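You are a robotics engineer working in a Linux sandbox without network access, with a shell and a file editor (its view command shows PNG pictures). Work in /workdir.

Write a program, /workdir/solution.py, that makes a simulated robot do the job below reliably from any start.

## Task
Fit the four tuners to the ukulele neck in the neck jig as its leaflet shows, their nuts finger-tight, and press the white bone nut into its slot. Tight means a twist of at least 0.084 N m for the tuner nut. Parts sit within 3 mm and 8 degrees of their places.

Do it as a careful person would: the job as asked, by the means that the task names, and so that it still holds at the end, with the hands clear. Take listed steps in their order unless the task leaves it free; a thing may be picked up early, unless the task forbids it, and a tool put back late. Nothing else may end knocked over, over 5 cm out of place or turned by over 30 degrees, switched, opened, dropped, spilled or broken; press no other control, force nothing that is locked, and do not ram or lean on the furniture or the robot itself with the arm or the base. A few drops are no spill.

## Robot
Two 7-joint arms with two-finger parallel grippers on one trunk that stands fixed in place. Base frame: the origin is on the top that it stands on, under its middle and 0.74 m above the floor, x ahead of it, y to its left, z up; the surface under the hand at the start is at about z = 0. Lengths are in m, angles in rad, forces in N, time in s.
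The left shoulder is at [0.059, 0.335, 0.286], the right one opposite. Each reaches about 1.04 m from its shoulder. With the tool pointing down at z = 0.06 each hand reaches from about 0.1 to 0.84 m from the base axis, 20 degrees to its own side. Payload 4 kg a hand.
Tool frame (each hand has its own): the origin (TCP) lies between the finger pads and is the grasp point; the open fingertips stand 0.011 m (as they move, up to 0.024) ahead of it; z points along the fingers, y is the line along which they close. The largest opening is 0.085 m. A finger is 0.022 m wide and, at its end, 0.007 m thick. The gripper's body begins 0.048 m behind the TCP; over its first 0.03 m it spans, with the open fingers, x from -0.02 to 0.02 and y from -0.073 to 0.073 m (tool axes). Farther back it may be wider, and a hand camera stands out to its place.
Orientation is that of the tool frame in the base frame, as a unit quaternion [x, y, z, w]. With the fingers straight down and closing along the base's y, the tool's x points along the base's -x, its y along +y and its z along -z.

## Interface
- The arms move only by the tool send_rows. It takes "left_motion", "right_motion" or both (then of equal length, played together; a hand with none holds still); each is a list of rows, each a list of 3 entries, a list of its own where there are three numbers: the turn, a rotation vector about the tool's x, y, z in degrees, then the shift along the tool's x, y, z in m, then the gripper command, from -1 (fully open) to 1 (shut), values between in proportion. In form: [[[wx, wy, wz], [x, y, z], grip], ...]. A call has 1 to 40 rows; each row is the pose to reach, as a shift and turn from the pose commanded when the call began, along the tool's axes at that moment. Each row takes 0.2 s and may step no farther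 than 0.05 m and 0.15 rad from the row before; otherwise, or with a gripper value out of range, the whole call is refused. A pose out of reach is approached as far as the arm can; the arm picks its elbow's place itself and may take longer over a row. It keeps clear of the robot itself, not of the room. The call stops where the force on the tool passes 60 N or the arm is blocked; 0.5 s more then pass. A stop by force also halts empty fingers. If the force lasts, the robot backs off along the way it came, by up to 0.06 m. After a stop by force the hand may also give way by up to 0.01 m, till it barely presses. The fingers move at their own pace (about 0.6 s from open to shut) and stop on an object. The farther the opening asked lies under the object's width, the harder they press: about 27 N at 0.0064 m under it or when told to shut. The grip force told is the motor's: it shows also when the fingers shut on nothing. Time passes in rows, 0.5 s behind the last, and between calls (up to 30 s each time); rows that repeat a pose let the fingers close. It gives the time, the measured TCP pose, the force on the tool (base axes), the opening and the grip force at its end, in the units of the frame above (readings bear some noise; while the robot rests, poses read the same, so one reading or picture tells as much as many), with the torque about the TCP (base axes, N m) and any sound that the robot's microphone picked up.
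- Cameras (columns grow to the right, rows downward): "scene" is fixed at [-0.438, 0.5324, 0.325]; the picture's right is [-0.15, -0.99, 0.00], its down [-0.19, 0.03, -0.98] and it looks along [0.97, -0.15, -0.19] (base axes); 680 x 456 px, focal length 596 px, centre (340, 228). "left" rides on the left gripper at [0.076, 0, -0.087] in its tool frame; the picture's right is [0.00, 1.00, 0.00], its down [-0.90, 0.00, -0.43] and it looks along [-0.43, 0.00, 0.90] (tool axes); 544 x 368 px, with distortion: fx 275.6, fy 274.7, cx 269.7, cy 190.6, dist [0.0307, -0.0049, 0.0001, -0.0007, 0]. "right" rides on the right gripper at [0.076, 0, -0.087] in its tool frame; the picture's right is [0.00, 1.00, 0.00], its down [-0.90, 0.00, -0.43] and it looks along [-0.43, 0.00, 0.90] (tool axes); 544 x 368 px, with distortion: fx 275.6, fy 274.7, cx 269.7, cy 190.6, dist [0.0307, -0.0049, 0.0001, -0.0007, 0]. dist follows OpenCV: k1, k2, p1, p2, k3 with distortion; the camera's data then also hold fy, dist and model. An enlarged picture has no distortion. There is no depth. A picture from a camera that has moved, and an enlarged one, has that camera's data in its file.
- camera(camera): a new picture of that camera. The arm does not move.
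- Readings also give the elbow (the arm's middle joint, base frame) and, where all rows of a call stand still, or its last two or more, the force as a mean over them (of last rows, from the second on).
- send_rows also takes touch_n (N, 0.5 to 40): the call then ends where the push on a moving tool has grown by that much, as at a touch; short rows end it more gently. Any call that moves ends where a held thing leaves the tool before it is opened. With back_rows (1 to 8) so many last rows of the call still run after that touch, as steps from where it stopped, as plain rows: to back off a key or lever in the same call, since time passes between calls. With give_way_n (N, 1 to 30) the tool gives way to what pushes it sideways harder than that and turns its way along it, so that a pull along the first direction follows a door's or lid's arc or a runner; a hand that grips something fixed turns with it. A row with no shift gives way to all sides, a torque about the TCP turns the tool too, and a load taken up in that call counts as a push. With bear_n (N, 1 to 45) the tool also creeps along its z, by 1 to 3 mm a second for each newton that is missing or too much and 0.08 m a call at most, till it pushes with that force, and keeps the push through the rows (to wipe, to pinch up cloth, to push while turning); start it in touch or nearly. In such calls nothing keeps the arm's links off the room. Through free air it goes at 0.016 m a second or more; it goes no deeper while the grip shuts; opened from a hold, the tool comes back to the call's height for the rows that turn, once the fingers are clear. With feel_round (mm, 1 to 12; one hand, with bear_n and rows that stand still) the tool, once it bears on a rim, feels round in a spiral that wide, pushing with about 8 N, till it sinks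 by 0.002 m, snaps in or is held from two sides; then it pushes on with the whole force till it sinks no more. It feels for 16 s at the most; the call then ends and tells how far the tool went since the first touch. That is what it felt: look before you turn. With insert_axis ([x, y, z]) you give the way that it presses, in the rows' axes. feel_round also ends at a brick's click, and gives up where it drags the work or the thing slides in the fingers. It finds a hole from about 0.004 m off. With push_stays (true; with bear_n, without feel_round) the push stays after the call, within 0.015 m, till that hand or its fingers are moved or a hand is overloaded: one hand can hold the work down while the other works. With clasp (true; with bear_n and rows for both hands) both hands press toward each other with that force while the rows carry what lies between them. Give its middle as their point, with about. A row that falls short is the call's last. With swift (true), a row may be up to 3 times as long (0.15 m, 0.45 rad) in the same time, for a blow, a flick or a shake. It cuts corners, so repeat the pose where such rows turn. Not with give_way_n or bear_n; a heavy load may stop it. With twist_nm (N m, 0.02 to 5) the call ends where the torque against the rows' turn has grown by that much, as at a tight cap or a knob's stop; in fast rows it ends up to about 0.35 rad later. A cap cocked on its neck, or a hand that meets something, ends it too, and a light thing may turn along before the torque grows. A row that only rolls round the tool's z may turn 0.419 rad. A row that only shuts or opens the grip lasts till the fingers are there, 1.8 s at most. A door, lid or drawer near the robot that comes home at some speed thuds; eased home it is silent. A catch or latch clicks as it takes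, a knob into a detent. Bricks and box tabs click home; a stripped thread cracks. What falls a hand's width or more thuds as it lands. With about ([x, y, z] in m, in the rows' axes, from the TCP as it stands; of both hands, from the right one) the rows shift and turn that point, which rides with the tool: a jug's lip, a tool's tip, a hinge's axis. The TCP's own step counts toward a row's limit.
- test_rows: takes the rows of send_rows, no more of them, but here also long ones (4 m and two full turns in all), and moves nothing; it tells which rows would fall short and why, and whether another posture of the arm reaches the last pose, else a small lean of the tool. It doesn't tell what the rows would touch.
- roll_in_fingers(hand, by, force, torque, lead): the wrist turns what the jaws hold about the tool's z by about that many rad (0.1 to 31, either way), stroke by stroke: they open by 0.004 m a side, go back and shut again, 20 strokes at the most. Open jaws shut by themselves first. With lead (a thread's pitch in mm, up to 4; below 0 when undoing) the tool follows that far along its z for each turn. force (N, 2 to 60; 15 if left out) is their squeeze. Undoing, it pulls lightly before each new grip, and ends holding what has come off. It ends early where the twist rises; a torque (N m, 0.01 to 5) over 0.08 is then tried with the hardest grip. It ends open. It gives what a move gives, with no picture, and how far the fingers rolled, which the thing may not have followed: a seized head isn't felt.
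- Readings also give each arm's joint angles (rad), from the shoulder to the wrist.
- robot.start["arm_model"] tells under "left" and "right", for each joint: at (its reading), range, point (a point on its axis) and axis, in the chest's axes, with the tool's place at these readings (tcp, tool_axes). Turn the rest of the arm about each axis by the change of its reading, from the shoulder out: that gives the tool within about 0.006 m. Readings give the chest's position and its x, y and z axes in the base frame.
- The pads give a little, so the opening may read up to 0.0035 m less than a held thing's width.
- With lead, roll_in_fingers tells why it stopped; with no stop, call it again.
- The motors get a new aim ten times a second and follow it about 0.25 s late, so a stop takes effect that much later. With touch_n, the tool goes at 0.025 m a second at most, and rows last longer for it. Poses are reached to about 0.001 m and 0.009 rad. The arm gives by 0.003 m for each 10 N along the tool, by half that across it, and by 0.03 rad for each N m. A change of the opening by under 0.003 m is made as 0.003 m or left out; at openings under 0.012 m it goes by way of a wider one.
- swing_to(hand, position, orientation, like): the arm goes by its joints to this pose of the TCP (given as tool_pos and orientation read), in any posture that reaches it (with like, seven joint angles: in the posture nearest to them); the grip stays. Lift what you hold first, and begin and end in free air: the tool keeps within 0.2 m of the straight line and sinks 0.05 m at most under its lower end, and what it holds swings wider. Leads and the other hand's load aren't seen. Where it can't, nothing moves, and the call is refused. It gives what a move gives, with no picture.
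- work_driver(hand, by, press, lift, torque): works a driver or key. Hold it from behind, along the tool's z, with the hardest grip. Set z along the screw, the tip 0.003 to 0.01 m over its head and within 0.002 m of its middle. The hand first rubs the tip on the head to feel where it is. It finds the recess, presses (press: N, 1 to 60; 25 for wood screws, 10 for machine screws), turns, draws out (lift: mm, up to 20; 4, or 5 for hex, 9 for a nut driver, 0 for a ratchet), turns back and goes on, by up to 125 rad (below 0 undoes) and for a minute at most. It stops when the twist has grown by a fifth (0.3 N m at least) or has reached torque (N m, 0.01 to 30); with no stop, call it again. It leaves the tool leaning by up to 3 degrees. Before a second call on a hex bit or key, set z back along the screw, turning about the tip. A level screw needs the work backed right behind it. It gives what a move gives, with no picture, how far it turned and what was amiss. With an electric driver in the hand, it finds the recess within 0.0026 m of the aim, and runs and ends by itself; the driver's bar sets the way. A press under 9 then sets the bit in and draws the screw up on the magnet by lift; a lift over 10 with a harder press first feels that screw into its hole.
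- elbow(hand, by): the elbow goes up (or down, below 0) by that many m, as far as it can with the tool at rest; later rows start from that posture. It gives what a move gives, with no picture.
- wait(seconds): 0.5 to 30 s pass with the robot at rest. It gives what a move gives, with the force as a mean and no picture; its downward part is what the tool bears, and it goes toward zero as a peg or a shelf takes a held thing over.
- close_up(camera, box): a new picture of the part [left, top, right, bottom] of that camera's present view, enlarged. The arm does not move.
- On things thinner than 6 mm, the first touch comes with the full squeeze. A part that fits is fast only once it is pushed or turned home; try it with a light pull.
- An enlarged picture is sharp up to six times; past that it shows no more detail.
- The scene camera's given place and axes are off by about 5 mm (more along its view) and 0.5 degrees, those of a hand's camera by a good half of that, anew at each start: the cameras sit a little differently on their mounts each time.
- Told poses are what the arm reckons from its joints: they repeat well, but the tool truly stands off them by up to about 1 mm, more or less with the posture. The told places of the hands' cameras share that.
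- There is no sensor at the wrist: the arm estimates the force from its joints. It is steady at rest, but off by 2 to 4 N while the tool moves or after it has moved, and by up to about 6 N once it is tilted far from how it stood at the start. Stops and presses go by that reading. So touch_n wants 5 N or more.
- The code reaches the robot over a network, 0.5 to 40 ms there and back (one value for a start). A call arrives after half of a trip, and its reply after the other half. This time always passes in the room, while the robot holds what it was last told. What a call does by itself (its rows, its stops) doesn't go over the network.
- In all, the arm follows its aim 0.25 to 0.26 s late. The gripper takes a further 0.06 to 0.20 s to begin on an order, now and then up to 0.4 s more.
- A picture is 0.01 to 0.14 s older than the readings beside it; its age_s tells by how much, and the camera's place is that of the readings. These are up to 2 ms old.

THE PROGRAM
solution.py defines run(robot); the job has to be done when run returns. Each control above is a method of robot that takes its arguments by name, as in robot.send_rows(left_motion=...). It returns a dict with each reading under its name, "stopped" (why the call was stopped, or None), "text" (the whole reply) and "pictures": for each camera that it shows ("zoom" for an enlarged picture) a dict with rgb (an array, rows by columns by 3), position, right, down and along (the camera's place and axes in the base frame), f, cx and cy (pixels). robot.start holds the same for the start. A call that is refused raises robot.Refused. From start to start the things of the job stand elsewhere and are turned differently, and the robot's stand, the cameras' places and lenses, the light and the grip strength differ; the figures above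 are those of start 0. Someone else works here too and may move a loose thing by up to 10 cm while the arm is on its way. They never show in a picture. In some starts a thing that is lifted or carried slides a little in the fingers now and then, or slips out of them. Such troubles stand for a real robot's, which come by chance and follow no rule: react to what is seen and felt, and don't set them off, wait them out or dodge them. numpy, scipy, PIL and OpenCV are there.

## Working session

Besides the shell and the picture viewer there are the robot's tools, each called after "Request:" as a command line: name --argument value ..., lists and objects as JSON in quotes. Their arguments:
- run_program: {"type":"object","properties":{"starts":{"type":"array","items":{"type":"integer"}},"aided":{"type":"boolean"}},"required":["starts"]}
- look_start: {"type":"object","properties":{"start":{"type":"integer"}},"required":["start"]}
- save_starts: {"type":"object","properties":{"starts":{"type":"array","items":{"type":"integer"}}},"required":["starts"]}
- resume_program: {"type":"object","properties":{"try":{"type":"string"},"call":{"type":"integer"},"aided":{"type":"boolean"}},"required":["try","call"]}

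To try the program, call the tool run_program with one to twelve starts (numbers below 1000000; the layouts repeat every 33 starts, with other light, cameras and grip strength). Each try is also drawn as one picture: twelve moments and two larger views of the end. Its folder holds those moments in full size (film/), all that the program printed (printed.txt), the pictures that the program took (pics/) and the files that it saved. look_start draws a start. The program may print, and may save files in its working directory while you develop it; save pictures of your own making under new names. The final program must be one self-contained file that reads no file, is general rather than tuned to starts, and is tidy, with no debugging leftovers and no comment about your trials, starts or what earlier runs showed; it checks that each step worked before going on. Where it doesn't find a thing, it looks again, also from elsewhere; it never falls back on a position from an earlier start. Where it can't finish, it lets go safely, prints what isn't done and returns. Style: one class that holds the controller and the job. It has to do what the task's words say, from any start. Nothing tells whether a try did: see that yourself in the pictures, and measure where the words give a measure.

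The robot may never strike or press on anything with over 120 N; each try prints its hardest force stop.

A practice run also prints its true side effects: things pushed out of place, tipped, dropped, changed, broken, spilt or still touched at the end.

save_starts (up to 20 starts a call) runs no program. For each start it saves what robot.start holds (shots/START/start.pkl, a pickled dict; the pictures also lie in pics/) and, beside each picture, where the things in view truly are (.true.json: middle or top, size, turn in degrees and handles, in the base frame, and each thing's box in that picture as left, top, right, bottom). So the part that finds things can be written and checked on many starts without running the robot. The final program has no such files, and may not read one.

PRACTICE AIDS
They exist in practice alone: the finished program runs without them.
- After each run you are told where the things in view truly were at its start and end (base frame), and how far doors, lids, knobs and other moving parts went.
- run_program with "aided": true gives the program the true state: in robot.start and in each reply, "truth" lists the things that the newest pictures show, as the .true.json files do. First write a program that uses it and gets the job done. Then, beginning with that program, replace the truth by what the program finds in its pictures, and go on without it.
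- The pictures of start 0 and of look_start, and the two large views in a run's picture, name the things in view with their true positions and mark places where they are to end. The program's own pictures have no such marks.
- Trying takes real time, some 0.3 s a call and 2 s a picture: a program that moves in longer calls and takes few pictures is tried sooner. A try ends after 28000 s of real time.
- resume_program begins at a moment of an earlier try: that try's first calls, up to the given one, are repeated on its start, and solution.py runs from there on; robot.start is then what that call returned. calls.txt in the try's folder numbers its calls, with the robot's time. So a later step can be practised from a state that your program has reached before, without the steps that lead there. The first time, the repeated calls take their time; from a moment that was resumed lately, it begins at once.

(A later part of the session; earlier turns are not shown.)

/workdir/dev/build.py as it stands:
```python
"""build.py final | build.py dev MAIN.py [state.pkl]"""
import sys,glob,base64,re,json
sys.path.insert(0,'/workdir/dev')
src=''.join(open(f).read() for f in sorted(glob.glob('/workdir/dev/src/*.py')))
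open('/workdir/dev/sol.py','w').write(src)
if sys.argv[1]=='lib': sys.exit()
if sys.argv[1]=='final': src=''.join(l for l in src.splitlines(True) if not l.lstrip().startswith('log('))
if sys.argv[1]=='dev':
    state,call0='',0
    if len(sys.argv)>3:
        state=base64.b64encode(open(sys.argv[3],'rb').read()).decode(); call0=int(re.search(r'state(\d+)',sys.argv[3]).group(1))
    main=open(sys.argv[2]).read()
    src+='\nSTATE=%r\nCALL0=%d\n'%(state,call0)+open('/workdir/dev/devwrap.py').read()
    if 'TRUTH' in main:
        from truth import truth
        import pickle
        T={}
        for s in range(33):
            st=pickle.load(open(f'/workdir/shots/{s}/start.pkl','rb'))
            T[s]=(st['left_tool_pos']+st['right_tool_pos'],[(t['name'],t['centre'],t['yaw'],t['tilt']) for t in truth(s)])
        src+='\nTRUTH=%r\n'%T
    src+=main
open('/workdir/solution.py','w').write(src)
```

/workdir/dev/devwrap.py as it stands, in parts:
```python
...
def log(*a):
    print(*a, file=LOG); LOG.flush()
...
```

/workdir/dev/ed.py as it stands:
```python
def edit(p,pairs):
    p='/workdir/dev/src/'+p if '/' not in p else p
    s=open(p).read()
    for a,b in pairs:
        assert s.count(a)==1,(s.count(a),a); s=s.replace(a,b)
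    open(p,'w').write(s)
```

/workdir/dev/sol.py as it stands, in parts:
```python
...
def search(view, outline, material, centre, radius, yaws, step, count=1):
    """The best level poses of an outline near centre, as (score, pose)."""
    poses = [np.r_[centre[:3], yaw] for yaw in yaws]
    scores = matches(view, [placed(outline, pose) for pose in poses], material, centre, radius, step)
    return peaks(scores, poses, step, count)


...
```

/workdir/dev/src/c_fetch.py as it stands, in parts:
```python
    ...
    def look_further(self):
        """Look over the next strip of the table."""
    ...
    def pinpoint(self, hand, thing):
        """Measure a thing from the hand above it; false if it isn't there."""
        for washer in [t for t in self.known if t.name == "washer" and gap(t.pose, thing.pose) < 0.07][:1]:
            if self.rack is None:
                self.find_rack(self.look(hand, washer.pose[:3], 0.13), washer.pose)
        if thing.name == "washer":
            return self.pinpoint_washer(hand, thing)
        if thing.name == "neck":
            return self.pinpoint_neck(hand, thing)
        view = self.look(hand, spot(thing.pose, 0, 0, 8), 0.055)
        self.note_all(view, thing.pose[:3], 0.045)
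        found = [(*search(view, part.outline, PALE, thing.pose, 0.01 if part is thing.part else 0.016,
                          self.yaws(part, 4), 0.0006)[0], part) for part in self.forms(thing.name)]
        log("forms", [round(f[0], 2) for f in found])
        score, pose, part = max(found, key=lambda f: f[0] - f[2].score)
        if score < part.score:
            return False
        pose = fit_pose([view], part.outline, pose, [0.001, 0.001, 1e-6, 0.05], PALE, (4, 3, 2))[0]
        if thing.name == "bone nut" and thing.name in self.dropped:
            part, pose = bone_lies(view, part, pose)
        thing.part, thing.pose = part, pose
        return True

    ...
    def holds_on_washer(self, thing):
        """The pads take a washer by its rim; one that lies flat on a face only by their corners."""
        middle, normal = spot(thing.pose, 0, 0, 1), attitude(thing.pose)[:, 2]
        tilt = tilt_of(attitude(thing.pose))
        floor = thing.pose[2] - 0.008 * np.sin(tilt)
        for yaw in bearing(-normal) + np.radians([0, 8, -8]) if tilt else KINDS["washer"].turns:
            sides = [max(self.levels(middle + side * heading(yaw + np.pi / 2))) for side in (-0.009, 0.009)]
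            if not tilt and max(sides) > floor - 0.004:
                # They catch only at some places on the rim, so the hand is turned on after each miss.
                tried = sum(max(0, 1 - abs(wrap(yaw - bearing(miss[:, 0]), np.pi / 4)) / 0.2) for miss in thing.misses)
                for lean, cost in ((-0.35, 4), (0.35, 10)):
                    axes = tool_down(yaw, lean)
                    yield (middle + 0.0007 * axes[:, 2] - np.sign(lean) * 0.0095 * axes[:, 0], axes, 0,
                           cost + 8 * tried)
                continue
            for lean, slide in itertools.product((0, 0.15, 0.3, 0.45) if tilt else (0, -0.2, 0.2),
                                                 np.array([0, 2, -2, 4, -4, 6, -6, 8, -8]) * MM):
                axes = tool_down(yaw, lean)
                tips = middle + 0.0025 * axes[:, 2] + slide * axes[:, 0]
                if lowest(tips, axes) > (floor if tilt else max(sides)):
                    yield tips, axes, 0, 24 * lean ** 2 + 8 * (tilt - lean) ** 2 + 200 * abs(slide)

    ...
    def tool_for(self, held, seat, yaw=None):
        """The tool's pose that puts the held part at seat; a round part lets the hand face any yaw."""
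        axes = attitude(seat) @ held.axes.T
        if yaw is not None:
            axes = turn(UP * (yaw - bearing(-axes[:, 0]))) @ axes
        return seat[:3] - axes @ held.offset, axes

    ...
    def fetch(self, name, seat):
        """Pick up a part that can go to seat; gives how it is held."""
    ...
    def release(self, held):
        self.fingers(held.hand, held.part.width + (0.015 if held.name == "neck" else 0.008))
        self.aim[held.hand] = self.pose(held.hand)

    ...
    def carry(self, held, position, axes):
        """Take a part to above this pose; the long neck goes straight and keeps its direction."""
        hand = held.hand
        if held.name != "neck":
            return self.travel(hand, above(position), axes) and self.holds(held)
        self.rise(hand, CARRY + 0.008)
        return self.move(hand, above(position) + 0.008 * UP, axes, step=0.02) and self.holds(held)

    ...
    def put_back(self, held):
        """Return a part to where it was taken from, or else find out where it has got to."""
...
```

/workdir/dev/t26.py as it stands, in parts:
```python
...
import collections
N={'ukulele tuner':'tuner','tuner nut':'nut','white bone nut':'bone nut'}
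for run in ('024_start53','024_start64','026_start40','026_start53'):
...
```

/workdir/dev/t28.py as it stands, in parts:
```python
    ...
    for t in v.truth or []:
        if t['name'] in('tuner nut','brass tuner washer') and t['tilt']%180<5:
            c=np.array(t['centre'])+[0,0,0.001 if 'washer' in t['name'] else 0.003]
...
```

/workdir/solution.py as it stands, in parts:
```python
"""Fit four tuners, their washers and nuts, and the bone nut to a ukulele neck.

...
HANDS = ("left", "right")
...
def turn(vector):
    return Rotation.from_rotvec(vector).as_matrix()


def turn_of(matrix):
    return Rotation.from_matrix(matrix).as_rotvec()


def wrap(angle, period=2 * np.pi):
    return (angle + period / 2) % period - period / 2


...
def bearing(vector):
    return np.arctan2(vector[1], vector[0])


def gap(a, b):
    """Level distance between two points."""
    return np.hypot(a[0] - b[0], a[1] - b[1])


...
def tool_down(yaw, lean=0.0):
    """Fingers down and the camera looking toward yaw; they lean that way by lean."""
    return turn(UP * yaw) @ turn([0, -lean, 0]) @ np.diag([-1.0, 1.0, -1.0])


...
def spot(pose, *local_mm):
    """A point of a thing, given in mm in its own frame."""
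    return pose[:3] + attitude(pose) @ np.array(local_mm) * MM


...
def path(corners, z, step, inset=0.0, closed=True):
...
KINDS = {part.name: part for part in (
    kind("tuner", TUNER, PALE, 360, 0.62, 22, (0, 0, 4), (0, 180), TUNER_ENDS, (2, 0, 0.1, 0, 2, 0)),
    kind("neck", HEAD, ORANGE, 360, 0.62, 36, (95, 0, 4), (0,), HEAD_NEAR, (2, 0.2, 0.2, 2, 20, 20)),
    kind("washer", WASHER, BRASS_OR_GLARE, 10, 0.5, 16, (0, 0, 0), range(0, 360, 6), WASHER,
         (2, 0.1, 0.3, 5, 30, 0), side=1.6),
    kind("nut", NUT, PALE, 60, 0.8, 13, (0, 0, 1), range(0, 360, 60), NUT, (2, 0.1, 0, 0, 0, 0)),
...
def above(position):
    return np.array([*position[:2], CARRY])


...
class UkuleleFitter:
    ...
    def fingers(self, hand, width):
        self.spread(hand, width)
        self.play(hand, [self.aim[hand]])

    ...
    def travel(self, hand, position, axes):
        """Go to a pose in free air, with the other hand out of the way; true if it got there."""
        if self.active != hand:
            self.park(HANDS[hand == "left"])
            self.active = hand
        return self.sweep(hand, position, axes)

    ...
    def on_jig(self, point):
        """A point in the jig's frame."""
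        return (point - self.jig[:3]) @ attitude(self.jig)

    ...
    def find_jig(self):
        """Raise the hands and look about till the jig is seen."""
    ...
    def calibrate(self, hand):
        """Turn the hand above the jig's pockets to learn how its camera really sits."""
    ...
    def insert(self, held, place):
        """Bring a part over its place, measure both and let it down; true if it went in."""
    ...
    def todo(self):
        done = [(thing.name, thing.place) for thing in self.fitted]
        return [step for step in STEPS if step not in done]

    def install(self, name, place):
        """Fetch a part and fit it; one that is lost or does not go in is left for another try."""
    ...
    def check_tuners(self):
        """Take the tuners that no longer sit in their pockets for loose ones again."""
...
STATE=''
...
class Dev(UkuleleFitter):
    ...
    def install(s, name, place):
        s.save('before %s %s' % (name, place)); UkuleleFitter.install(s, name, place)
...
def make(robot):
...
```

View /workdir/dev/m.png

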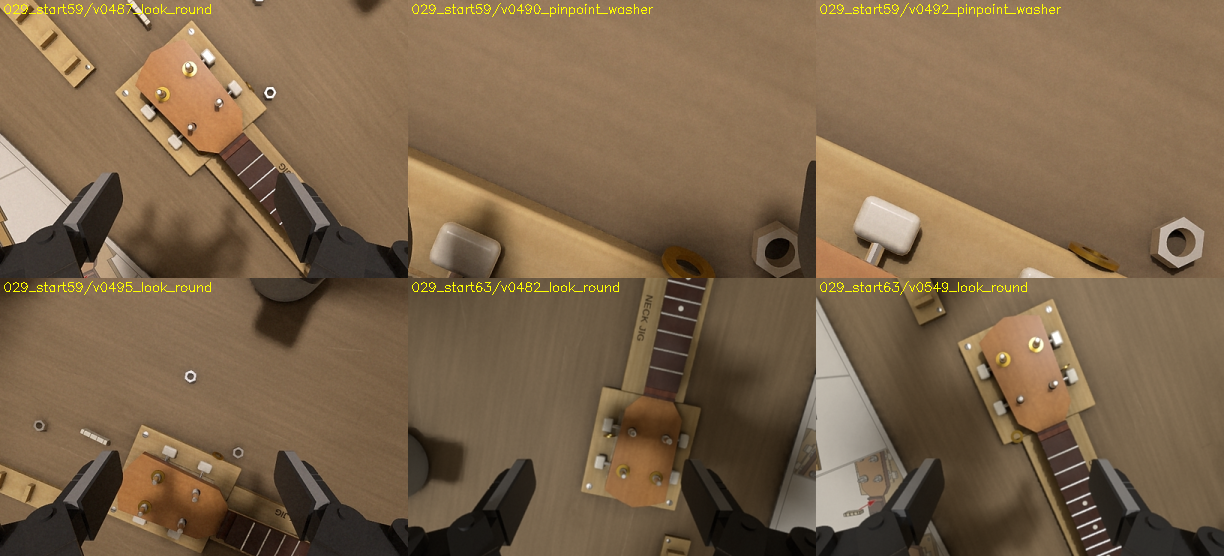

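```bash
cd /workdir; python3 - <<'E'
import re,glob
for f in sorted(glob.glob('runs/0[012]*/log.txt')):
    if f.startswith(('runs/026','runs/027','runs/029')): continue
    L=open(f).read().split('\n')
    for i,l in enumerate(L):
        if 'left the tool' in l and not re.search(r'w0.01[123]\d f0',l):
            j=i
            while j>0 and not L[j].startswith('grasp '): j-=1
            g=[m for m in L[j:i+1] if m.startswith('#') and ' p[' in m]
            k=[n for n,m in enumerate(g) if re.search(r' f(\d\d)',m) and int(re.search(r' f(\d\d)',m).group(1))>17]
            if not k: continue
            t0=float(re.search(r' t([\d.]+)',g[k[0]]).group(1)); p0=re.search(r'p\[([^]]*)\]',g[k[0]]).group(1)
            print(f[5:16],L[j].split()[2],l.split()[0],l.split()[2],'dt %.1f'%(float(re.search(r' t([\d.]+)',l).group(1))-t0),'calls',len(g)-k[0]-1,'from',p0,'to',re.search(r'p\[([^]]*)\]',l).group(1), re.search(r'(stopped.{0,25})',l).group(1) if 'stopped' in l else '')
E
```

```text
010_start0/ neck #111 send_ dt 1.9 calls 1 from 0.8082, 0.467, 0.0292 to 0.8081, 0.4667, 0.0925 stopped in row 5 (left hand): th
010_start5/ tuner #33 send_ dt 1.4 calls 1 from 0.1581, -0.1361, 0.0281 to 0.158, -0.136, 0.0858 stopped in row 5 (left hand): th
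012_start5/ tuner #49 send_ dt 1.4 calls 1 from 0.1844, -0.2499, 0.0282 to 0.1841, -0.2495, 0.0819 stopped in row 5 (left hand): th
014_start0/ washer #199 send_ dt 10.3 calls 8 from 0.5603, 0.2592, 0.0348 to 0.6139, 0.4429, 0.0837 stopped in row 3 (left hand): th
014_start23 washer #138 send_ dt 11.4 calls 8 from 0.3869, -0.0315, 0.0348 to 0.3198, 0.0971, 0.0855 stopped in row 3 (left hand): th
014_start5/ tuner #44 swing dt 4.3 calls 2 from 0.1569, -0.1383, 0.0278 to 0.181, -0.0624, 0.0918 stopped (left hand): the held th
014_start5/ tuner #59 swing dt 5.4 calls 2 from 0.183, -0.2484, 0.028 to 0.1922, -0.2131, 0.0927 stopped (left hand): the held th
014_start5/ tuner #95 swing dt 3.0 calls 2 from 0.0771, 0.1196, 0.0279 to 0.1411, 0.0375, 0.092 stopped (right hand): the held t
016_start23 send_ #141 send_ dt 0.0 calls 0 from 0.3952, -0.1765, 0.0395 to 0.3952, -0.1765, 0.0395 stopped in row 2 (left hand): th
018_start23 washer #133 send_ dt 0.0 calls 0 from 0.381, -0.0301, 0.0359 to 0.381, -0.0301, 0.0359 stopped in row 1 (right hand): t
024_start53 tuner #71 swing dt 3.9 calls 2 from 0.4113, 0.5659, 0.0282 to 0.4959, 0.5442, 0.0923 stopped (left hand): the held th
024_start53 nut #336 swing dt 3.5 calls 2 from 0.3458, 0.2877, 0.0249 to 0.4579, 0.3157, 0.0942 stopped (left hand): the held th
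024_start64 tuner #70 swing dt 8.1 calls 2 from 0.2531, 0.0163, 0.041 to 0.1335, -0.1453, 0.0898 stopped (left hand): the held th
028_start50 tuner #70 send_ dt 1.4 calls 1 from 0.2048, -0.0495, 0.0278 to 0.2048, -0.0493, 0.0923 stopped in row 5 (left hand): th
028_start50 tuner #93 send_ dt 1.6 calls 1 from 0.2057, -0.0485, 0.0273 to 0.2058, -0.0485, 0.0924 stopped in row 5 (left hand): th
028_start50 tuner #106 send_ dt 1.3 calls 1 from 0.2306, -0.0991, 0.0243 to 0.2308, -0.1001, 0.0897 stopped in row 5 (left hand): th
028_start50 tuner #119 send_ dt 1.2 calls 1 from 0.2272, -0.0938, 0.0461 to 0.2274, -0.0937, 0.092 stopped in row 4 (left hand): th
028_start52 tuner #74 send_ dt 1.4 calls 1 from 0.3659, -0.2967, 0.0278 to 0.3657, -0.2973, 0.0917 stopped in row 5 (right hand): t
028_start52 washer #297 swing dt 3.8 calls 2 from 0.3495, -0.2105, 0.0414 to 0.3068, 0.036, 0.0922 stopped (right hand): the held t
028_start62 washer #249 swing dt 4.5 calls 2 from 0.3349, -0.1222, 0.0371 to 0.2443, 0.0339, 0.0795 stopped (right hand): the held t
```

```bash
cd /workdir; python3 - <<'E'
import sys; sys.path.insert(0,'dev')
from ed import edit
edit('c_fetch.py',[('''                tried = sum(max(0, 1 - abs(wrap(yaw - bearing(miss[:, 0]), np.pi / 4)) / 0.2) for miss in thing.misses)
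                for lean, cost in ((-0.35, 4), (0.35, 10)):
                    axes = tool_down(yaw, lean)
                    yield (middle + 0.0007 * axes[:, 2] - np.sign(lean) * 0.0095 * axes[:, 0], axes, 0,
                           cost + 8 * tried)
''','''                off = abs(wrap(yaw - len(thing.misses) * np.pi / 10, np.pi / 4))
                for lean, cost in ((-0.35, 4), (0.35, 8)):
                    axes = tool_down(yaw, lean)
                    yield middle + 0.0007 * axes[:, 2] - np.sign(lean) * 0.0095 * axes[:, 0], axes, 0, cost + 80 * off
''')])
E
cat dev/ed.py | head -12
cat > dev/m10.py <<'E'
# drop parts over the jig on purpose and let the program recover (TRUTH only tells the layout)
def run(robot):
    d = make(robot); here = np.array(robot.start['left_tool_pos'] + robot.start['right_tool_pos'])
    layout = min(TRUTH, key=lambda s: np.abs(np.array(TRUTH[s][0]) - here).max()); log('layout', layout)
    rng = np.random.default_rng(layout + 100 * SEED)
    Dev.screw_down = lambda s, held, place: (s.release(held), True)[1]
    def tell(name):
        key = {'tuner': 'ukulele tuner', 'neck': 'ukulele neck', 'washer': 'brass', 'nut': 'tuner nut', 'bone nut': 'white bone'}[name]
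        for t in d.robot.__dict__.get('truth', []):
            if t['name'].startswith(key) and not any(f.name == name and gap(f.pose, t['centre']) < 0.014 and not 8 < t['tilt'] < 172 for f in d.fitted):
                log('EV at', *np.round(d.on_jig(np.array(t['centre'])) * 1000).astype(int), 'tilt', t['tilt'])
    def drops(name, place, count):
        seat = d.seat(name, place); held = d.fetch(name, seat); origin = held.origin[0]
        for k in range(count):
            x, y = rng.uniform(-65, 65), rng.uniform(-55, 55)
            if name == 'bone nut': x += 30
            h = held.hand
            if name == 'neck':
                goal, axes = d.tool_for(held, seat); t = rng.uniform(0.3, 1)
                log('EV drop', name, round(t * 100)); d.carry(held, origin + t * (goal - origin), turn(t * turn_of(axes @ held.origin[1].T)) @ held.origin[1])
            else:
                log('EV drop', name, round(x), round(y)); d.travel(h, above(spot(d.jig, x, y, 0)), d.aim[h][1])
            d.fingers(h, held.part.width + 0.012)
            d.put_back(held); tell(name)
            t0, n0 = d.now['time'], d.robot.n
            for _ in range(6):
                if d.shaken: d.check_tuners()
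                if d.todo()[0] == (name, place): break
                d.install(*d.todo()[0])
            held = d.fetch(name, seat)
            log('EV got', d.robot.n - n0)
        d.put_back(held)
    try:
        if not STATE:
            d.find_jig()
            for hand in reversed(HANDS):
                if gap(d.shoulder[hand], d.jig) < 0.68: d.calibrate(hand)
            for _ in range(3): d.look_further()
        for done, count in PLANS.get(layout, PLAN):
            for _ in range(20):
                if d.shaken: d.check_tuners()
                if len(d.fitted) < done: d.install(*d.todo()[0])
            name, place = d.todo()[0]
            try: drops(name, place, count)
            except RuntimeError as e:
                log('EV FAILED', e)
                if name in ('tuner', 'neck'): return
                d.fitted.append(SimpleNamespace(name=name, place=place, part=KINDS[name], pose=d.seat(name, place)))
    except Exception: log(traceback.format_exc()); raise
SEED = 1
PLAN = [(8, 3), (12, 4), (13, 3)]
PLANS = {3: [(3, 5)], 8: [(3, 5)], 11: [(3, 5)], 13: [(3, 5)], 18: [(4, 4)], 21: [(4, 4)]}
E
python3 dev/build.py dev dev/m10.py; python3 -m py_compile solution.py
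```

```text
def edit(p,pairs):
    p='/workdir/dev/src/'+p if '/' not in p else p
    s=open(p).read()
    for a,b in pairs:
        assert s.count(a)==1,(s.count(a),a); s=s.replace(a,b)
    open(p,'w').write(s)
```

Request:
run_program --starts '[36,41,44,46,51,54,59,60,63,45]' --aided true

```text
start 36: the program ran to its end; ended at 502 s after 216 calls; force stops 0; side effects: none; picture: runs/032_start36/film.png
truly, at the start (base frame, m): ukulele neck middle [0.734, 0.398, 0.011], turned -134.0 degrees; ukulele tuner middle [0.59, 0.139, 0.021], turned -126.0 degrees; brass tuner washer middle [0.538, 0.256, 0.015], turned -136.0 degrees; ukulele tuner middle [0.341, 0.151, 0.021], turned -122.0 degrees; brass tuner washer middle [0.513, 0.225, 0.015], turned -138.0 degrees; ukulele tuner middle [0.469, 0.279, 0.021], turned -90.0 degrees; brass tuner washer middle [0.481, 0.198, 0.015], turned -135.0 degrees; ukulele tuner middle [0.583, 0.224, 0.021], turned 165.0 degrees; brass tuner washer middle [0.448, 0.175, 0.015], turned -132.0 degrees; tuner nut middle [0.427, 0.558, 0.003], turned 13.0 degrees; tuner nut middle [0.438, 0.475, 0.003], turned -98.0 degrees; tuner nut middle [0.297, 0.343, 0.003], turned 72.0 degrees; tuner nut middle [0.395, 0.085, 0.003], turned -61.0 degrees; white bone nut middle [0.479, 0.118, 0.005], turned 13.0 degrees; maple spacer middle [0.291, 0.062, 0.016], turned -135.0 degrees; cream slug coil middle [0.307, -0.011, 0.006], turned -135.0 degrees
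truly, at the end (base frame, m): ukulele neck middle [0.734, 0.398, 0.011], turned -134.0 degrees; ukulele tuner middle [0.594, 0.557, 0.021], turned -59.0 degrees; brass tuner washer middle [0.538, 0.256, 0.015], turned -136.0 degrees; ukulele tuner middle [0.533, 0.409, 0.033], turned 46.0 degrees; brass tuner washer middle [0.513, 0.225, 0.015], turned -138.0 degrees; ukulele tuner middle [0.613, 0.398, 0.033], turned -135.0 degrees; brass tuner washer middle [0.481, 0.198, 0.015], turned -135.0 degrees; ukulele tuner middle [0.578, 0.364, 0.033], turned -135.0 degrees; brass tuner washer middle [0.448, 0.175, 0.015], turned -132.0 degrees; tuner nut middle [0.427, 0.558, 0.003], turned 13.0 degrees; tuner nut middle [0.438, 0.475, 0.003], turned -98.0 degrees; tuner nut middle [0.297, 0.343, 0.003], turned 72.0 degrees; tuner nut middle [0.395, 0.085, 0.003], turned -61.0 degrees; white bone nut middle [0.479, 0.118, 0.005], turned 13.0 degrees; tuner leaflet middle [0.836, 0.245, 0.133], turned -133.0 degrees; pickup leaflet middle [0.374, -0.233, 0.133], turned -135.0 degrees

start 41: the program ran to its end; ended at 1568 s after 720 calls; force stops 0; side effects: none; picture: runs/032_start41/film.png
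truly, at the start (base frame, m): ukulele neck middle [0.828, 0.493, 0.011], turned -128.0 degrees; ukulele tuner middle [0.471, 0.411, 0.021], turned -109.0 degrees; brass tuner washer middle [0.576, 0.288, 0.015], turned -132.0 degrees; ukulele tuner middle [0.59, 0.097, 0.021], turned -52.0 degrees; brass tuner washer middle [0.541, 0.265, 0.015], turned -140.0 degrees; ukulele tuner middle [0.414, 0.241, 0.021], turned -139.0 degrees; brass tuner washer middle [0.518, 0.234, 0.015], turned -134.0 degrees; ukulele tuner middle [0.426, 0.518, 0.021], turned -169.0 degrees; brass tuner washer middle [0.488, 0.205, 0.015], turned -135.0 degrees; tuner nut middle [0.466, 0.276, 0.003], turned -46.0 degrees; tuner nut middle [0.681, 0.297, 0.003], turned 34.0 degrees; tuner nut middle [0.587, 0.225, 0.003], turned -113.0 degrees; tuner nut middle [0.409, 0.373, 0.003], turned 105.0 degrees; white bone nut middle [0.498, 0.136, 0.005], turned -98.0 degrees; maple spacer middle [0.327, 0.098, 0.016], turned -135.0 degrees; cream slug coil middle [0.343, 0.025, 0.006], turned -135.0 degrees
truly, at the end (base frame, m): ukulele neck middle [0.697, 0.524, 0.034], turned -135.0 degrees; ukulele tuner middle [0.569, 0.444, 0.033], turned 45.0 degrees; brass tuner washer middle [0.606, 0.408, 0.037], turned -116.0 degrees; ukulele tuner middle [0.603, 0.478, 0.033], turned 45.0 degrees; brass tuner washer middle [0.578, 0.436, 0.037], turned -109.0 degrees; ukulele tuner middle [0.648, 0.433, 0.033], turned -135.0 degrees; brass tuner washer middle [0.612, 0.47, 0.037], turned 8.0 degrees; ukulele tuner middle [0.615, 0.399, 0.033], turned -135.0 degrees; brass tuner washer middle [0.64, 0.441, 0.037], turned -143.0 degrees; tuner nut middle [0.578, 0.435, 0.048], turned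 -19.0 degrees; tuner nut middle [0.612, 0.469, 0.048], turned 44.0 degrees; tuner nut middle [0.64, 0.441, 0.048], turned 161.0 degrees; tuner nut middle [0.606, 0.407, 0.048], turned 158.0 degrees; white bone nut middle [0.643, 0.465, 0.041], turned -102.0 degrees; tuner leaflet middle [0.837, 0.247, 0.133], turned -135.0 degrees; pickup leaflet middle [0.409, -0.197, 0.133], turned -135.0 degrees

start 44: the program ran to its end; ended at 1695 s after 830 calls; force stops 0; side effects: none; picture: runs/032_start44/film.png
truly, at the start (base frame, m): ukulele neck middle [0.453, 0.292, 0.011], turned -88.0 degrees; ukulele tuner middle [0.187, -0.183, 0.021], turned -107.0 degrees; brass tuner washer middle [0.406, -0.042, 0.015], turned -89.0 degrees; ukulele tuner middle [0.124, -0.208, 0.021], turned 148.0 degrees; brass tuner washer middle [0.4, -0.08, 0.015], turned -90.0 degrees; ukulele tuner middle [0.314, -0.134, 0.021], turned -134.0 degrees; brass tuner washer middle [0.4, -0.12, 0.015], turned -90.0 degrees; ukulele tuner middle [0.47, -0.012, 0.021], turned 105.0 degrees; brass tuner washer middle [0.4, -0.16, 0.015], turned -90.0 degrees; tuner nut middle [0.269, -0.198, 0.003], turned 130.0 degrees; tuner nut middle [0.38, -0.227, 0.003], turned 6.0 degrees; tuner nut middle [0.181, 0.056, 0.003], turned 74.0 degrees; tuner nut middle [0.482, 0.061, 0.003], turned 134.0 degrees; white bone nut middle [0.191, 0.209, 0.005], turned -22.0 degrees; tuner leaflet middle [0.618, 0.052, 0.133], turned -92.0 degrees; maple spacer middle [0.362, -0.35, 0.016], turned -90.0 degrees
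truly, at the end (base frame, m): ukulele neck middle [0.32, 0.213, 0.034], turned -90.0 degrees; ukulele tuner middle [0.288, 0.115, 0.033], turned 90.0 degrees; brass tuner washer middle [0.3, 0.114, 0.037], turned 175.0 degrees; ukulele tuner middle [0.352, 0.066, 0.033], turned -90.0 degrees; brass tuner washer middle [0.3, 0.066, 0.037], turned -100.0 degrees; ukulele tuner middle [0.288, 0.066, 0.033], turned 90.0 degrees; brass tuner washer middle [0.34, 0.114, 0.037], turned -25.0 degrees; ukulele tuner middle [0.352, 0.114, 0.033], turned -90.0 degrees; brass tuner washer middle [0.34, 0.066, 0.037], turned -102.0 degrees; tuner nut middle [0.34, 0.114, 0.048], turned -127.0 degrees; tuner nut middle [0.3, 0.115, 0.048], turned -88.0 degrees; tuner nut middle [0.34, 0.066, 0.048], turned 145.0 degrees; tuner nut middle [0.3, 0.066, 0.048], turned 29.0 degrees; white bone nut middle [0.323, 0.134, 0.039], turned -89.0 degrees; tuner leaflet middle [0.618, 0.052, 0.133], turned -92.0 degrees

start 46: the program ran to its end; ended at 1982 s after 1024 calls; force stops 0; side effects: none; picture: runs/032_start46/film.png
truly, at the start (base frame, m): ukulele neck middle [0.737, 0.394, 0.011], turned -136.0 degrees; ukulele tuner middle [0.57, 0.556, 0.021], turned 18.0 degrees; brass tuner washer middle [0.539, 0.251, 0.015], turned -133.0 degrees; ukulele tuner middle [0.345, 0.181, 0.021], turned 32.0 degrees; brass tuner washer middle [0.509, 0.226, 0.015], turned -135.0 degrees; ukulele tuner middle [0.443, 0.095, 0.021], turned -47.0 degrees; brass tuner washer middle [0.481, 0.198, 0.015], turned -135.0 degrees; ukulele tuner middle [0.289, 0.484, 0.021], turned 53.0 degrees; brass tuner washer middle [0.453, 0.17, 0.015], turned -135.0 degrees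; tuner nut middle [0.462, 0.266, 0.003], turned 98.0 degrees; tuner nut middle [0.643, 0.585, 0.003], turned 66.0 degrees; tuner nut middle [0.531, 0.29, 0.003], turned 158.0 degrees; tuner nut middle [0.328, 0.351, 0.003], turned -123.0 degrees; white bone nut middle [0.505, 0.322, 0.005], turned -17.0 degrees; maple spacer middle [0.291, 0.062, 0.016], turned -135.0 degrees; bar magnet middle [0.262, 0.092, 0.016], turned -135.0 degrees
truly, at the end (base frame, m): ukulele neck middle [0.66, 0.489, 0.037], turned -136.0 degrees; ukulele tuner middle [0.577, 0.363, 0.036], turned -141.0 degrees; brass tuner washer middle [0.57, 0.372, 0.041], turned -114.0 degrees; ukulele tuner middle [0.533, 0.409, 0.033], turned 45.0 degrees; brass tuner washer middle [0.542, 0.401, 0.041], turned -115.0 degrees; ukulele tuner middle [0.567, 0.443, 0.033], turned 46.0 degrees; brass tuner washer middle [0.603, 0.406, 0.041], turned -142.0 degrees; ukulele tuner middle [0.61, 0.395, 0.037], turned -149.0 degrees; brass tuner washer middle [0.574, 0.436, 0.041], turned -128.0 degrees; tuner nut middle [0.542, 0.401, 0.048], turned 99.0 degrees; tuner nut middle [0.571, 0.372, 0.052], turned 149.0 degrees; tuner nut middle [0.574, 0.436, 0.05], turned 154.0 degrees; tuner nut middle [0.604, 0.405, 0.052], turned -156.0 degrees; white bone nut middle [0.606, 0.434, 0.042], turned 44.0 degrees; tuner leaflet middle [0.749, 0.163, 0.133], turned -134.0 degrees; pickup leaflet middle [0.374, -0.233, 0.133], turned -135.0 degrees

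start 51: the program ran to its end; ended at 1578 s after 789 calls; force stops 0; side effects: none; picture: runs/032_start51/film.png
truly, at the start (base frame, m): ukulele neck middle [0.435, 0.196, 0.011], turned -89.0 degrees; ukulele tuner middle [0.286, -0.284, 0.021], turned -76.0 degrees; brass tuner washer middle [0.4, -0.04, 0.015], turned -90.0 degrees; ukulele tuner middle [0.576, -0.191, 0.021], turned 130.0 degrees; brass tuner washer middle [0.4, -0.08, 0.015], turned -90.0 degrees; ukulele tuner middle [0.053, -0.13, 0.021], turned 13.0 degrees; brass tuner washer middle [0.394, -0.119, 0.015], turned -96.0 degrees; ukulele tuner middle [0.433, -0.218, 0.021], turned -133.0 degrees; brass tuner washer middle [0.4, -0.16, 0.015], turned -90.0 degrees; tuner nut middle [0.341, -0.117, 0.003], turned -123.0 degrees; tuner nut middle [0.291, -0.18, 0.003], turned 96.0 degrees; tuner nut middle [0.477, -0.057, 0.003], turned 96.0 degrees; tuner nut middle [0.219, 0.095, 0.003], turned 103.0 degrees; white bone nut middle [0.258, -0.028, 0.005], turned -154.0 degrees; tuner leaflet middle [0.609, 0.192, 0.133], turned -88.0 degrees; maple spacer middle [0.362, -0.35, 0.016], turned -90.0 degrees
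truly, at the end (base frame, m): ukulele neck middle [0.32, 0.212, 0.034], turned -90.0 degrees; ukulele tuner middle [0.352, 0.066, 0.033], turned -90.0 degrees; brass tuner washer middle [0.339, 0.066, 0.037], turned -76.0 degrees; ukulele tuner middle [0.288, 0.113, 0.033], turned 92.0 degrees; brass tuner washer middle [0.3, 0.066, 0.037], turned -51.0 degrees; brass tuner washer middle [0.339, 0.114, 0.037], turned -75.0 degrees; ukulele tuner middle [0.288, 0.066, 0.033], turned 90.0 degrees; brass tuner washer middle [0.3, 0.114, 0.037], turned -83.0 degrees; tuner nut middle [0.34, 0.066, 0.048], turned -155.0 degrees; tuner nut middle [0.3, 0.114, 0.048], turned -26.0 degrees; tuner nut middle [0.3, 0.066, 0.048], turned 89.0 degrees; white bone nut middle [0.207, 0.058, 0.005], turned 150.0 degrees; tuner leaflet middle [0.609, 0.192, 0.133], turned -88.0 degrees

start 54: the program ran to its end; ended at 1538 s after 364 calls; force stops 0; side effects: none; picture: runs/032_start54/film.png
truly, at the start (base frame, m): ukulele neck middle [0.441, 0.122, 0.011], turned -89.0 degrees; ukulele tuner middle [0.285, -0.329, 0.021], turned -172.0 degrees; brass tuner washer middle [0.399, -0.128, 0.007], turned -85.0 degrees; ukulele tuner middle [0.258, -0.159, 0.021], turned 135.0 degrees; brass tuner washer middle [0.394, -0.18, 0.015], turned -92.0 degrees; ukulele tuner middle [0.328, -0.241, 0.021], turned -145.0 degrees; brass tuner washer middle [0.4, -0.22, 0.015], turned -90.0 degrees; brass tuner washer middle [0.396, -0.259, 0.015], turned -76.0 degrees; tuner nut middle [0.509, 0.028, 0.003], turned -118.0 degrees; tuner nut middle [0.341, -0.296, 0.003], turned -48.0 degrees; tuner nut middle [0.58, -0.244, 0.003], turned -78.0 degrees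; tuner nut middle [0.175, -0.185, 0.003], turned 11.0 degrees; white bone nut middle [0.481, -0.293, 0.005], turned -66.0 degrees; tuner leaflet middle [0.629, 0.01, 0.133], turned -90.0 degrees; maple spacer middle [0.362, -0.45, 0.016], turned -90.0 degrees; cream slug coil middle [0.425, -0.49, 0.006], turned -90.0 degrees
truly, at the end (base frame, m): ukulele neck middle [0.325, 0.117, 0.052], turned -88.0 degrees; ukulele tuner middle [0.355, 0.016, 0.034], turned -90.0 degrees; brass tuner washer middle [0.399, -0.128, 0.007], turned -85.0 degrees; ukulele tuner middle [0.352, -0.034, 0.033], turned -90.0 degrees; brass tuner washer middle [0.394, -0.18, 0.015], turned -92.0 degrees; ukulele tuner middle [0.285, -0.034, 0.033], turned 90.0 degrees; brass tuner washer middle [0.4, -0.22, 0.015], turned -90.0 degrees; ukulele tuner middle [0.285, 0.014, 0.033], turned 90.0 degrees; brass tuner washer middle [0.396, -0.259, 0.015], turned -76.0 degrees; tuner nut middle [0.509, 0.028, 0.003], turned -118.0 degrees; tuner nut middle [0.341, -0.296, 0.003], turned -48.0 degrees; tuner nut middle [0.58, -0.244, 0.003], turned -78.0 degrees; tuner nut middle [0.175, -0.185, 0.003], turned 11.0 degrees; white bone nut middle [0.481, -0.293, 0.005], turned -66.0 degrees; tuner leaflet middle [0.629, 0.01, 0.133], turned -90.0 degrees; pickup base plate middle [0.341, -0.613, 0.024], turned -90.0 degrees

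start 59: the program crashed; ended at 1345 s after 509 calls; force stops 0; side effects: none; picture: runs/032_start59/film.png
truly, at the start (base frame, m): ukulele neck middle [0.444, 0.18, 0.011], turned -86.0 degrees; ukulele tuner middle [0.14, -0.167, 0.021], turned -24.0 degrees; brass tuner washer middle [0.4, -0.14, 0.015], turned -90.0 degrees; ukulele tuner middle [0.199, -0.239, 0.021], turned -99.0 degrees; brass tuner washer middle [0.402, -0.18, 0.015], turned -85.0 degrees; ukulele tuner middle [0.233, -0.36, 0.021], turned -167.0 degrees; brass tuner washer middle [0.4, -0.22, 0.015], turned -90.0 degrees; ukulele tuner middle [0.276, -0.221, 0.021], turned 2.0 degrees; brass tuner washer middle [0.402, -0.259, 0.015], turned -79.0 degrees; tuner nut middle [0.494, -0.259, 0.003], turned 3.0 degrees; tuner nut middle [0.24, 0.048, 0.003], turned -10.0 degrees; tuner nut middle [0.176, -0.048, 0.003], turned 106.0 degrees; tuner nut middle [0.312, -0.2, 0.003], turned -29.0 degrees; white bone nut middle [0.296, -0.129, 0.005], turned 178.0 degrees; tuner leaflet middle [0.622, 0.016, 0.133], turned -88.0 degrees; pickup leaflet middle [0.629, -0.6, 0.133], turned -90.0 degrees
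truly, at the end (base frame, m): ukulele neck middle [0.321, 0.112, 0.034], turned -90.0 degrees; ukulele tuner middle [0.352, -0.034, 0.033], turned -90.0 degrees; brass tuner washer middle [0.34, -0.034, 0.037], turned -97.0 degrees; ukulele tuner middle [0.288, -0.034, 0.033], turned 90.0 degrees; brass tuner washer middle [0.301, -0.033, 0.037], turned -43.0 degrees; ukulele tuner middle [0.288, 0.014, 0.033], turned 90.0 degrees; brass tuner washer middle [0.34, 0.015, 0.037], turned -93.0 degrees; ukulele tuner middle [0.352, 0.014, 0.033], turned -90.0 degrees; tuner nut middle [0.494, -0.259, 0.003], turned 3.0 degrees; tuner nut middle [0.24, 0.048, 0.003], turned -10.0 degrees; tuner nut middle [0.176, -0.048, 0.003], turned 106.0 degrees; tuner nut middle [0.312, -0.2, 0.003], turned -29.0 degrees; white bone nut middle [0.296, -0.129, 0.005], turned 178.0 degrees; tuner leaflet middle [0.622, 0.016, 0.133], turned -88.0 degrees; pickup base plate middle [0.341, -0.613, 0.024], turned -90.0 degrees
Traceback (most recent call last):
  File "solution.py", line 1677, in run
    if len(d.fitted) < done: d.install(*d.todo()[0])
                             ~~~~~~~~~^^^^^^^^^^^^^^
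  File "solution.py", line 1611, in install
    s.save('before %s %s' % (name, place)); UkuleleFitter.install(s, name, place)
                                            ~~~~~~~~~~~~~~~~~~~~~^^^^^^^^^^^^^^^^
  File "solution.py", line 1494, in install
    held = self.fetch(name, self.seat(name, place))
  File "solution.py", line 1186, in fetch
    way = self.approach(name, seat)
  File "solution.py", line 1163, in approach
    things = self.candidates(name)
  File "solution.py", line 962, in candidates
    raise RuntimeError(f"no {name} was found")
RuntimeError: no washer was found

start 60: the program ran to its end; ended at 1084 s after 268 calls; force stops 0; side effects: none; picture: runs/032_start60/film.png
truly, at the start (base frame, m): ukulele neck middle [0.45, 0.197, 0.011], turned -90.0 degrees; ukulele tuner middle [0.477, -0.227, 0.021], turned 133.0 degrees; brass tuner washer middle [0.4, -0.04, 0.015], turned -90.0 degrees; ukulele tuner middle [0.269, -0.17, 0.021], turned -20.0 degrees; brass tuner washer middle [0.389, -0.077, 0.012], turned -100.0 degrees; ukulele tuner middle [0.537, -0.127, 0.021], turned 82.0 degrees; brass tuner washer middle [0.4, -0.12, 0.015], turned -90.0 degrees; ukulele tuner middle [0.189, -0.051, 0.021], turned -24.0 degrees; brass tuner washer middle [0.411, -0.169, 0.011], turned -90.0 degrees; tuner nut middle [0.199, 0.116, 0.003], turned -54.0 degrees; tuner nut middle [0.292, -0.1, 0.003], turned 39.0 degrees; tuner nut middle [0.515, -0.177, 0.003], turned 90.0 degrees; tuner nut middle [0.455, -0.139, 0.003], turned -9.0 degrees; white bone nut middle [0.482, -0.078, 0.005], turned 10.0 degrees; tuner leaflet middle [0.615, 0.128, 0.133], turned -86.0 degrees; maple spacer middle [0.362, -0.35, 0.016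], turned -90.0 degrees
truly, at the end (base frame, m): ukulele neck middle [0.401, 0.195, 0.018], turned -93.0 degrees; ukulele tuner middle [0.35, 0.115, 0.035], turned -90.0 degrees; brass tuner washer middle [0.4, -0.04, 0.015], turned -90.0 degrees; ukulele tuner middle [0.354, 0.066, 0.033], turned -91.0 degrees; brass tuner washer middle [0.389, -0.077, 0.012], turned -100.0 degrees; ukulele tuner middle [0.288, 0.113, 0.033], turned 91.0 degrees; brass tuner washer middle [0.4, -0.12, 0.015], turned -90.0 degrees; ukulele tuner middle [0.288, 0.065, 0.033], turned 90.0 degrees; brass tuner washer middle [0.411, -0.169, 0.011], turned -90.0 degrees; tuner nut middle [0.292, -0.1, 0.003], turned 39.0 degrees; tuner nut middle [0.515, -0.177, 0.003], turned 90.0 degrees; tuner nut middle [0.455, -0.139, 0.003], turned -9.0 degrees; white bone nut middle [0.482, -0.078, 0.005], turned 10.0 degrees; tuner leaflet middle [0.617, 0.129, 0.133], turned -86.0 degrees; maple spacer middle [0.362, -0.35, 0.016], turned -90.0 degrees

start 63: the program ran to its end; ended at 1821 s after 717 calls; force stops 0; side effects: none; picture: runs/032_start63/film.png
truly, at the start (base frame, m): ukulele neck middle [0.44, 0.295, 0.011], turned -89.0 degrees; ukulele tuner middle [0.171, -0.078, 0.021], turned 70.0 degrees; brass tuner washer middle [0.403, -0.04, 0.015], turned -91.0 degrees; ukulele tuner middle [0.193, 0.032, 0.021], turned 120.0 degrees; brass tuner washer middle [0.403, -0.08, 0.015], turned -98.0 degrees; ukulele tuner middle [0.337, -0.03, 0.021], turned 26.0 degrees; brass tuner washer middle [0.4, -0.12, 0.015], turned -90.0 degrees; ukulele tuner middle [0.161, 0.206, 0.021], turned 60.0 degrees; brass tuner washer middle [0.389, -0.172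, 0.007], turned -98.0 degrees; tuner nut middle [0.277, -0.217, 0.003], turned -23.0 degrees; tuner nut middle [0.246, -0.116, 0.003], turned -54.0 degrees; tuner nut middle [0.481, -0.146, 0.003], turned 84.0 degrees; tuner nut middle [0.474, -0.244, 0.003], turned -66.0 degrees; white bone nut middle [0.514, -0.207, 0.005], turned -163.0 degrees; maple spacer middle [0.362, -0.35, 0.016], turned -90.0 degrees; cream slug coil middle [0.425, -0.39, 0.006], turned -90.0 degrees
truly, at the end (base frame, m): ukulele neck middle [0.32, 0.213, 0.034], turned -90.0 degrees; ukulele tuner middle [0.288, 0.067, 0.033], turned 90.0 degrees; brass tuner washer middle [0.34, 0.114, 0.037], turned -91.0 degrees; ukulele tuner middle [0.352, 0.066, 0.033], turned -90.0 degrees; brass tuner washer middle [0.3, 0.066, 0.037], turned -108.0 degrees; ukulele tuner middle [0.352, 0.115, 0.033], turned -90.0 degrees; brass tuner washer middle [0.34, 0.067, 0.037], turned -49.0 degrees; ukulele tuner middle [0.288, 0.114, 0.033], turned 91.0 degrees; brass tuner washer middle [0.386, 0.093, 0.007], turned -97.0 degrees; tuner nut middle [0.3, 0.114, 0.048], turned -72.0 degrees; tuner nut middle [0.34, 0.067, 0.048], turned -96.0 degrees; tuner nut middle [0.3, 0.067, 0.048], turned -31.0 degrees; tuner nut middle [0.34, 0.115, 0.048], turned -152.0 degrees; white bone nut middle [0.322, 0.18, 0.05], turned -30.0 degrees; tuner leaflet middle [0.615, 0.103, 0.133], turned -90.0 degrees

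start 45: the program ran to its end; ended at 1335 s after 352 calls; force stops 0; side effects: none; picture: runs/032_start45/film.png
truly, at the start (base frame, m): ukulele neck middle [0.395, 0.2, 0.011], turned -80.0 degrees; ukulele tuner middle [0.264, -0.141, 0.021], turned 33.0 degrees; brass tuner washer middle [0.35, -0.09, 0.015], turned -90.0 degrees; ukulele tuner middle [0.061, -0.138, 0.021], turned 85.0 degrees; brass tuner washer middle [0.355, -0.132, 0.015], turned -91.0 degrees; ukulele tuner middle [0.283, -0.291, 0.021], turned -51.0 degrees; brass tuner washer middle [0.35, -0.17, 0.015], turned -90.0 degrees; ukulele tuner middle [0.24, -0.218, 0.021], turned -158.0 degrees; brass tuner washer middle [0.357, -0.221, 0.007], turned -89.0 degrees; tuner nut middle [0.402, -0.058, 0.003], turned -68.0 degrees; tuner nut middle [0.04, -0.177, 0.003], turned -173.0 degrees; tuner nut middle [0.508, -0.219, 0.003], turned -21.0 degrees; tuner nut middle [0.111, -0.173, 0.003], turned 99.0 degrees; white bone nut middle [0.136, 0.02, 0.005], turned -18.0 degrees; tuner leaflet middle [0.579, 0.06, 0.133], turned -90.0 degrees; maple spacer middle [0.312, -0.4, 0.016], turned -90.0 degrees
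truly, at the end (base frame, m): ukulele neck middle [0.262, 0.177, 0.045], turned -93.0 degrees; ukulele tuner middle [0.303, 0.064, 0.033], turned -90.0 degrees; brass tuner washer middle [0.35, -0.09, 0.015], turned -90.0 degrees; ukulele tuner middle [0.206, 0.017, 0.031], turned 90.0 degrees; brass tuner washer middle [0.355, -0.132, 0.015], turned -91.0 degrees; ukulele tuner middle [0.302, 0.017, 0.033], turned -90.0 degrees; brass tuner washer middle [0.35, -0.17, 0.015], turned -90.0 degrees; ukulele tuner middle [0.21, 0.069, 0.032], turned 77.0 degrees; brass tuner washer middle [0.357, -0.221, 0.007], turned -89.0 degrees; tuner nut middle [0.402, -0.058, 0.003], turned -68.0 degrees; tuner nut middle [0.04, -0.177, 0.003], turned -173.0 degrees; tuner nut middle [0.508, -0.219, 0.003], turned -21.0 degrees; tuner nut middle [0.111, -0.173, 0.003], turned 99.0 degrees; white bone nut middle [0.136, 0.02, 0.005], turned -18.0 degrees; tuner leaflet middle [0.579, 0.06, 0.133], turned -90.0 degrees
```

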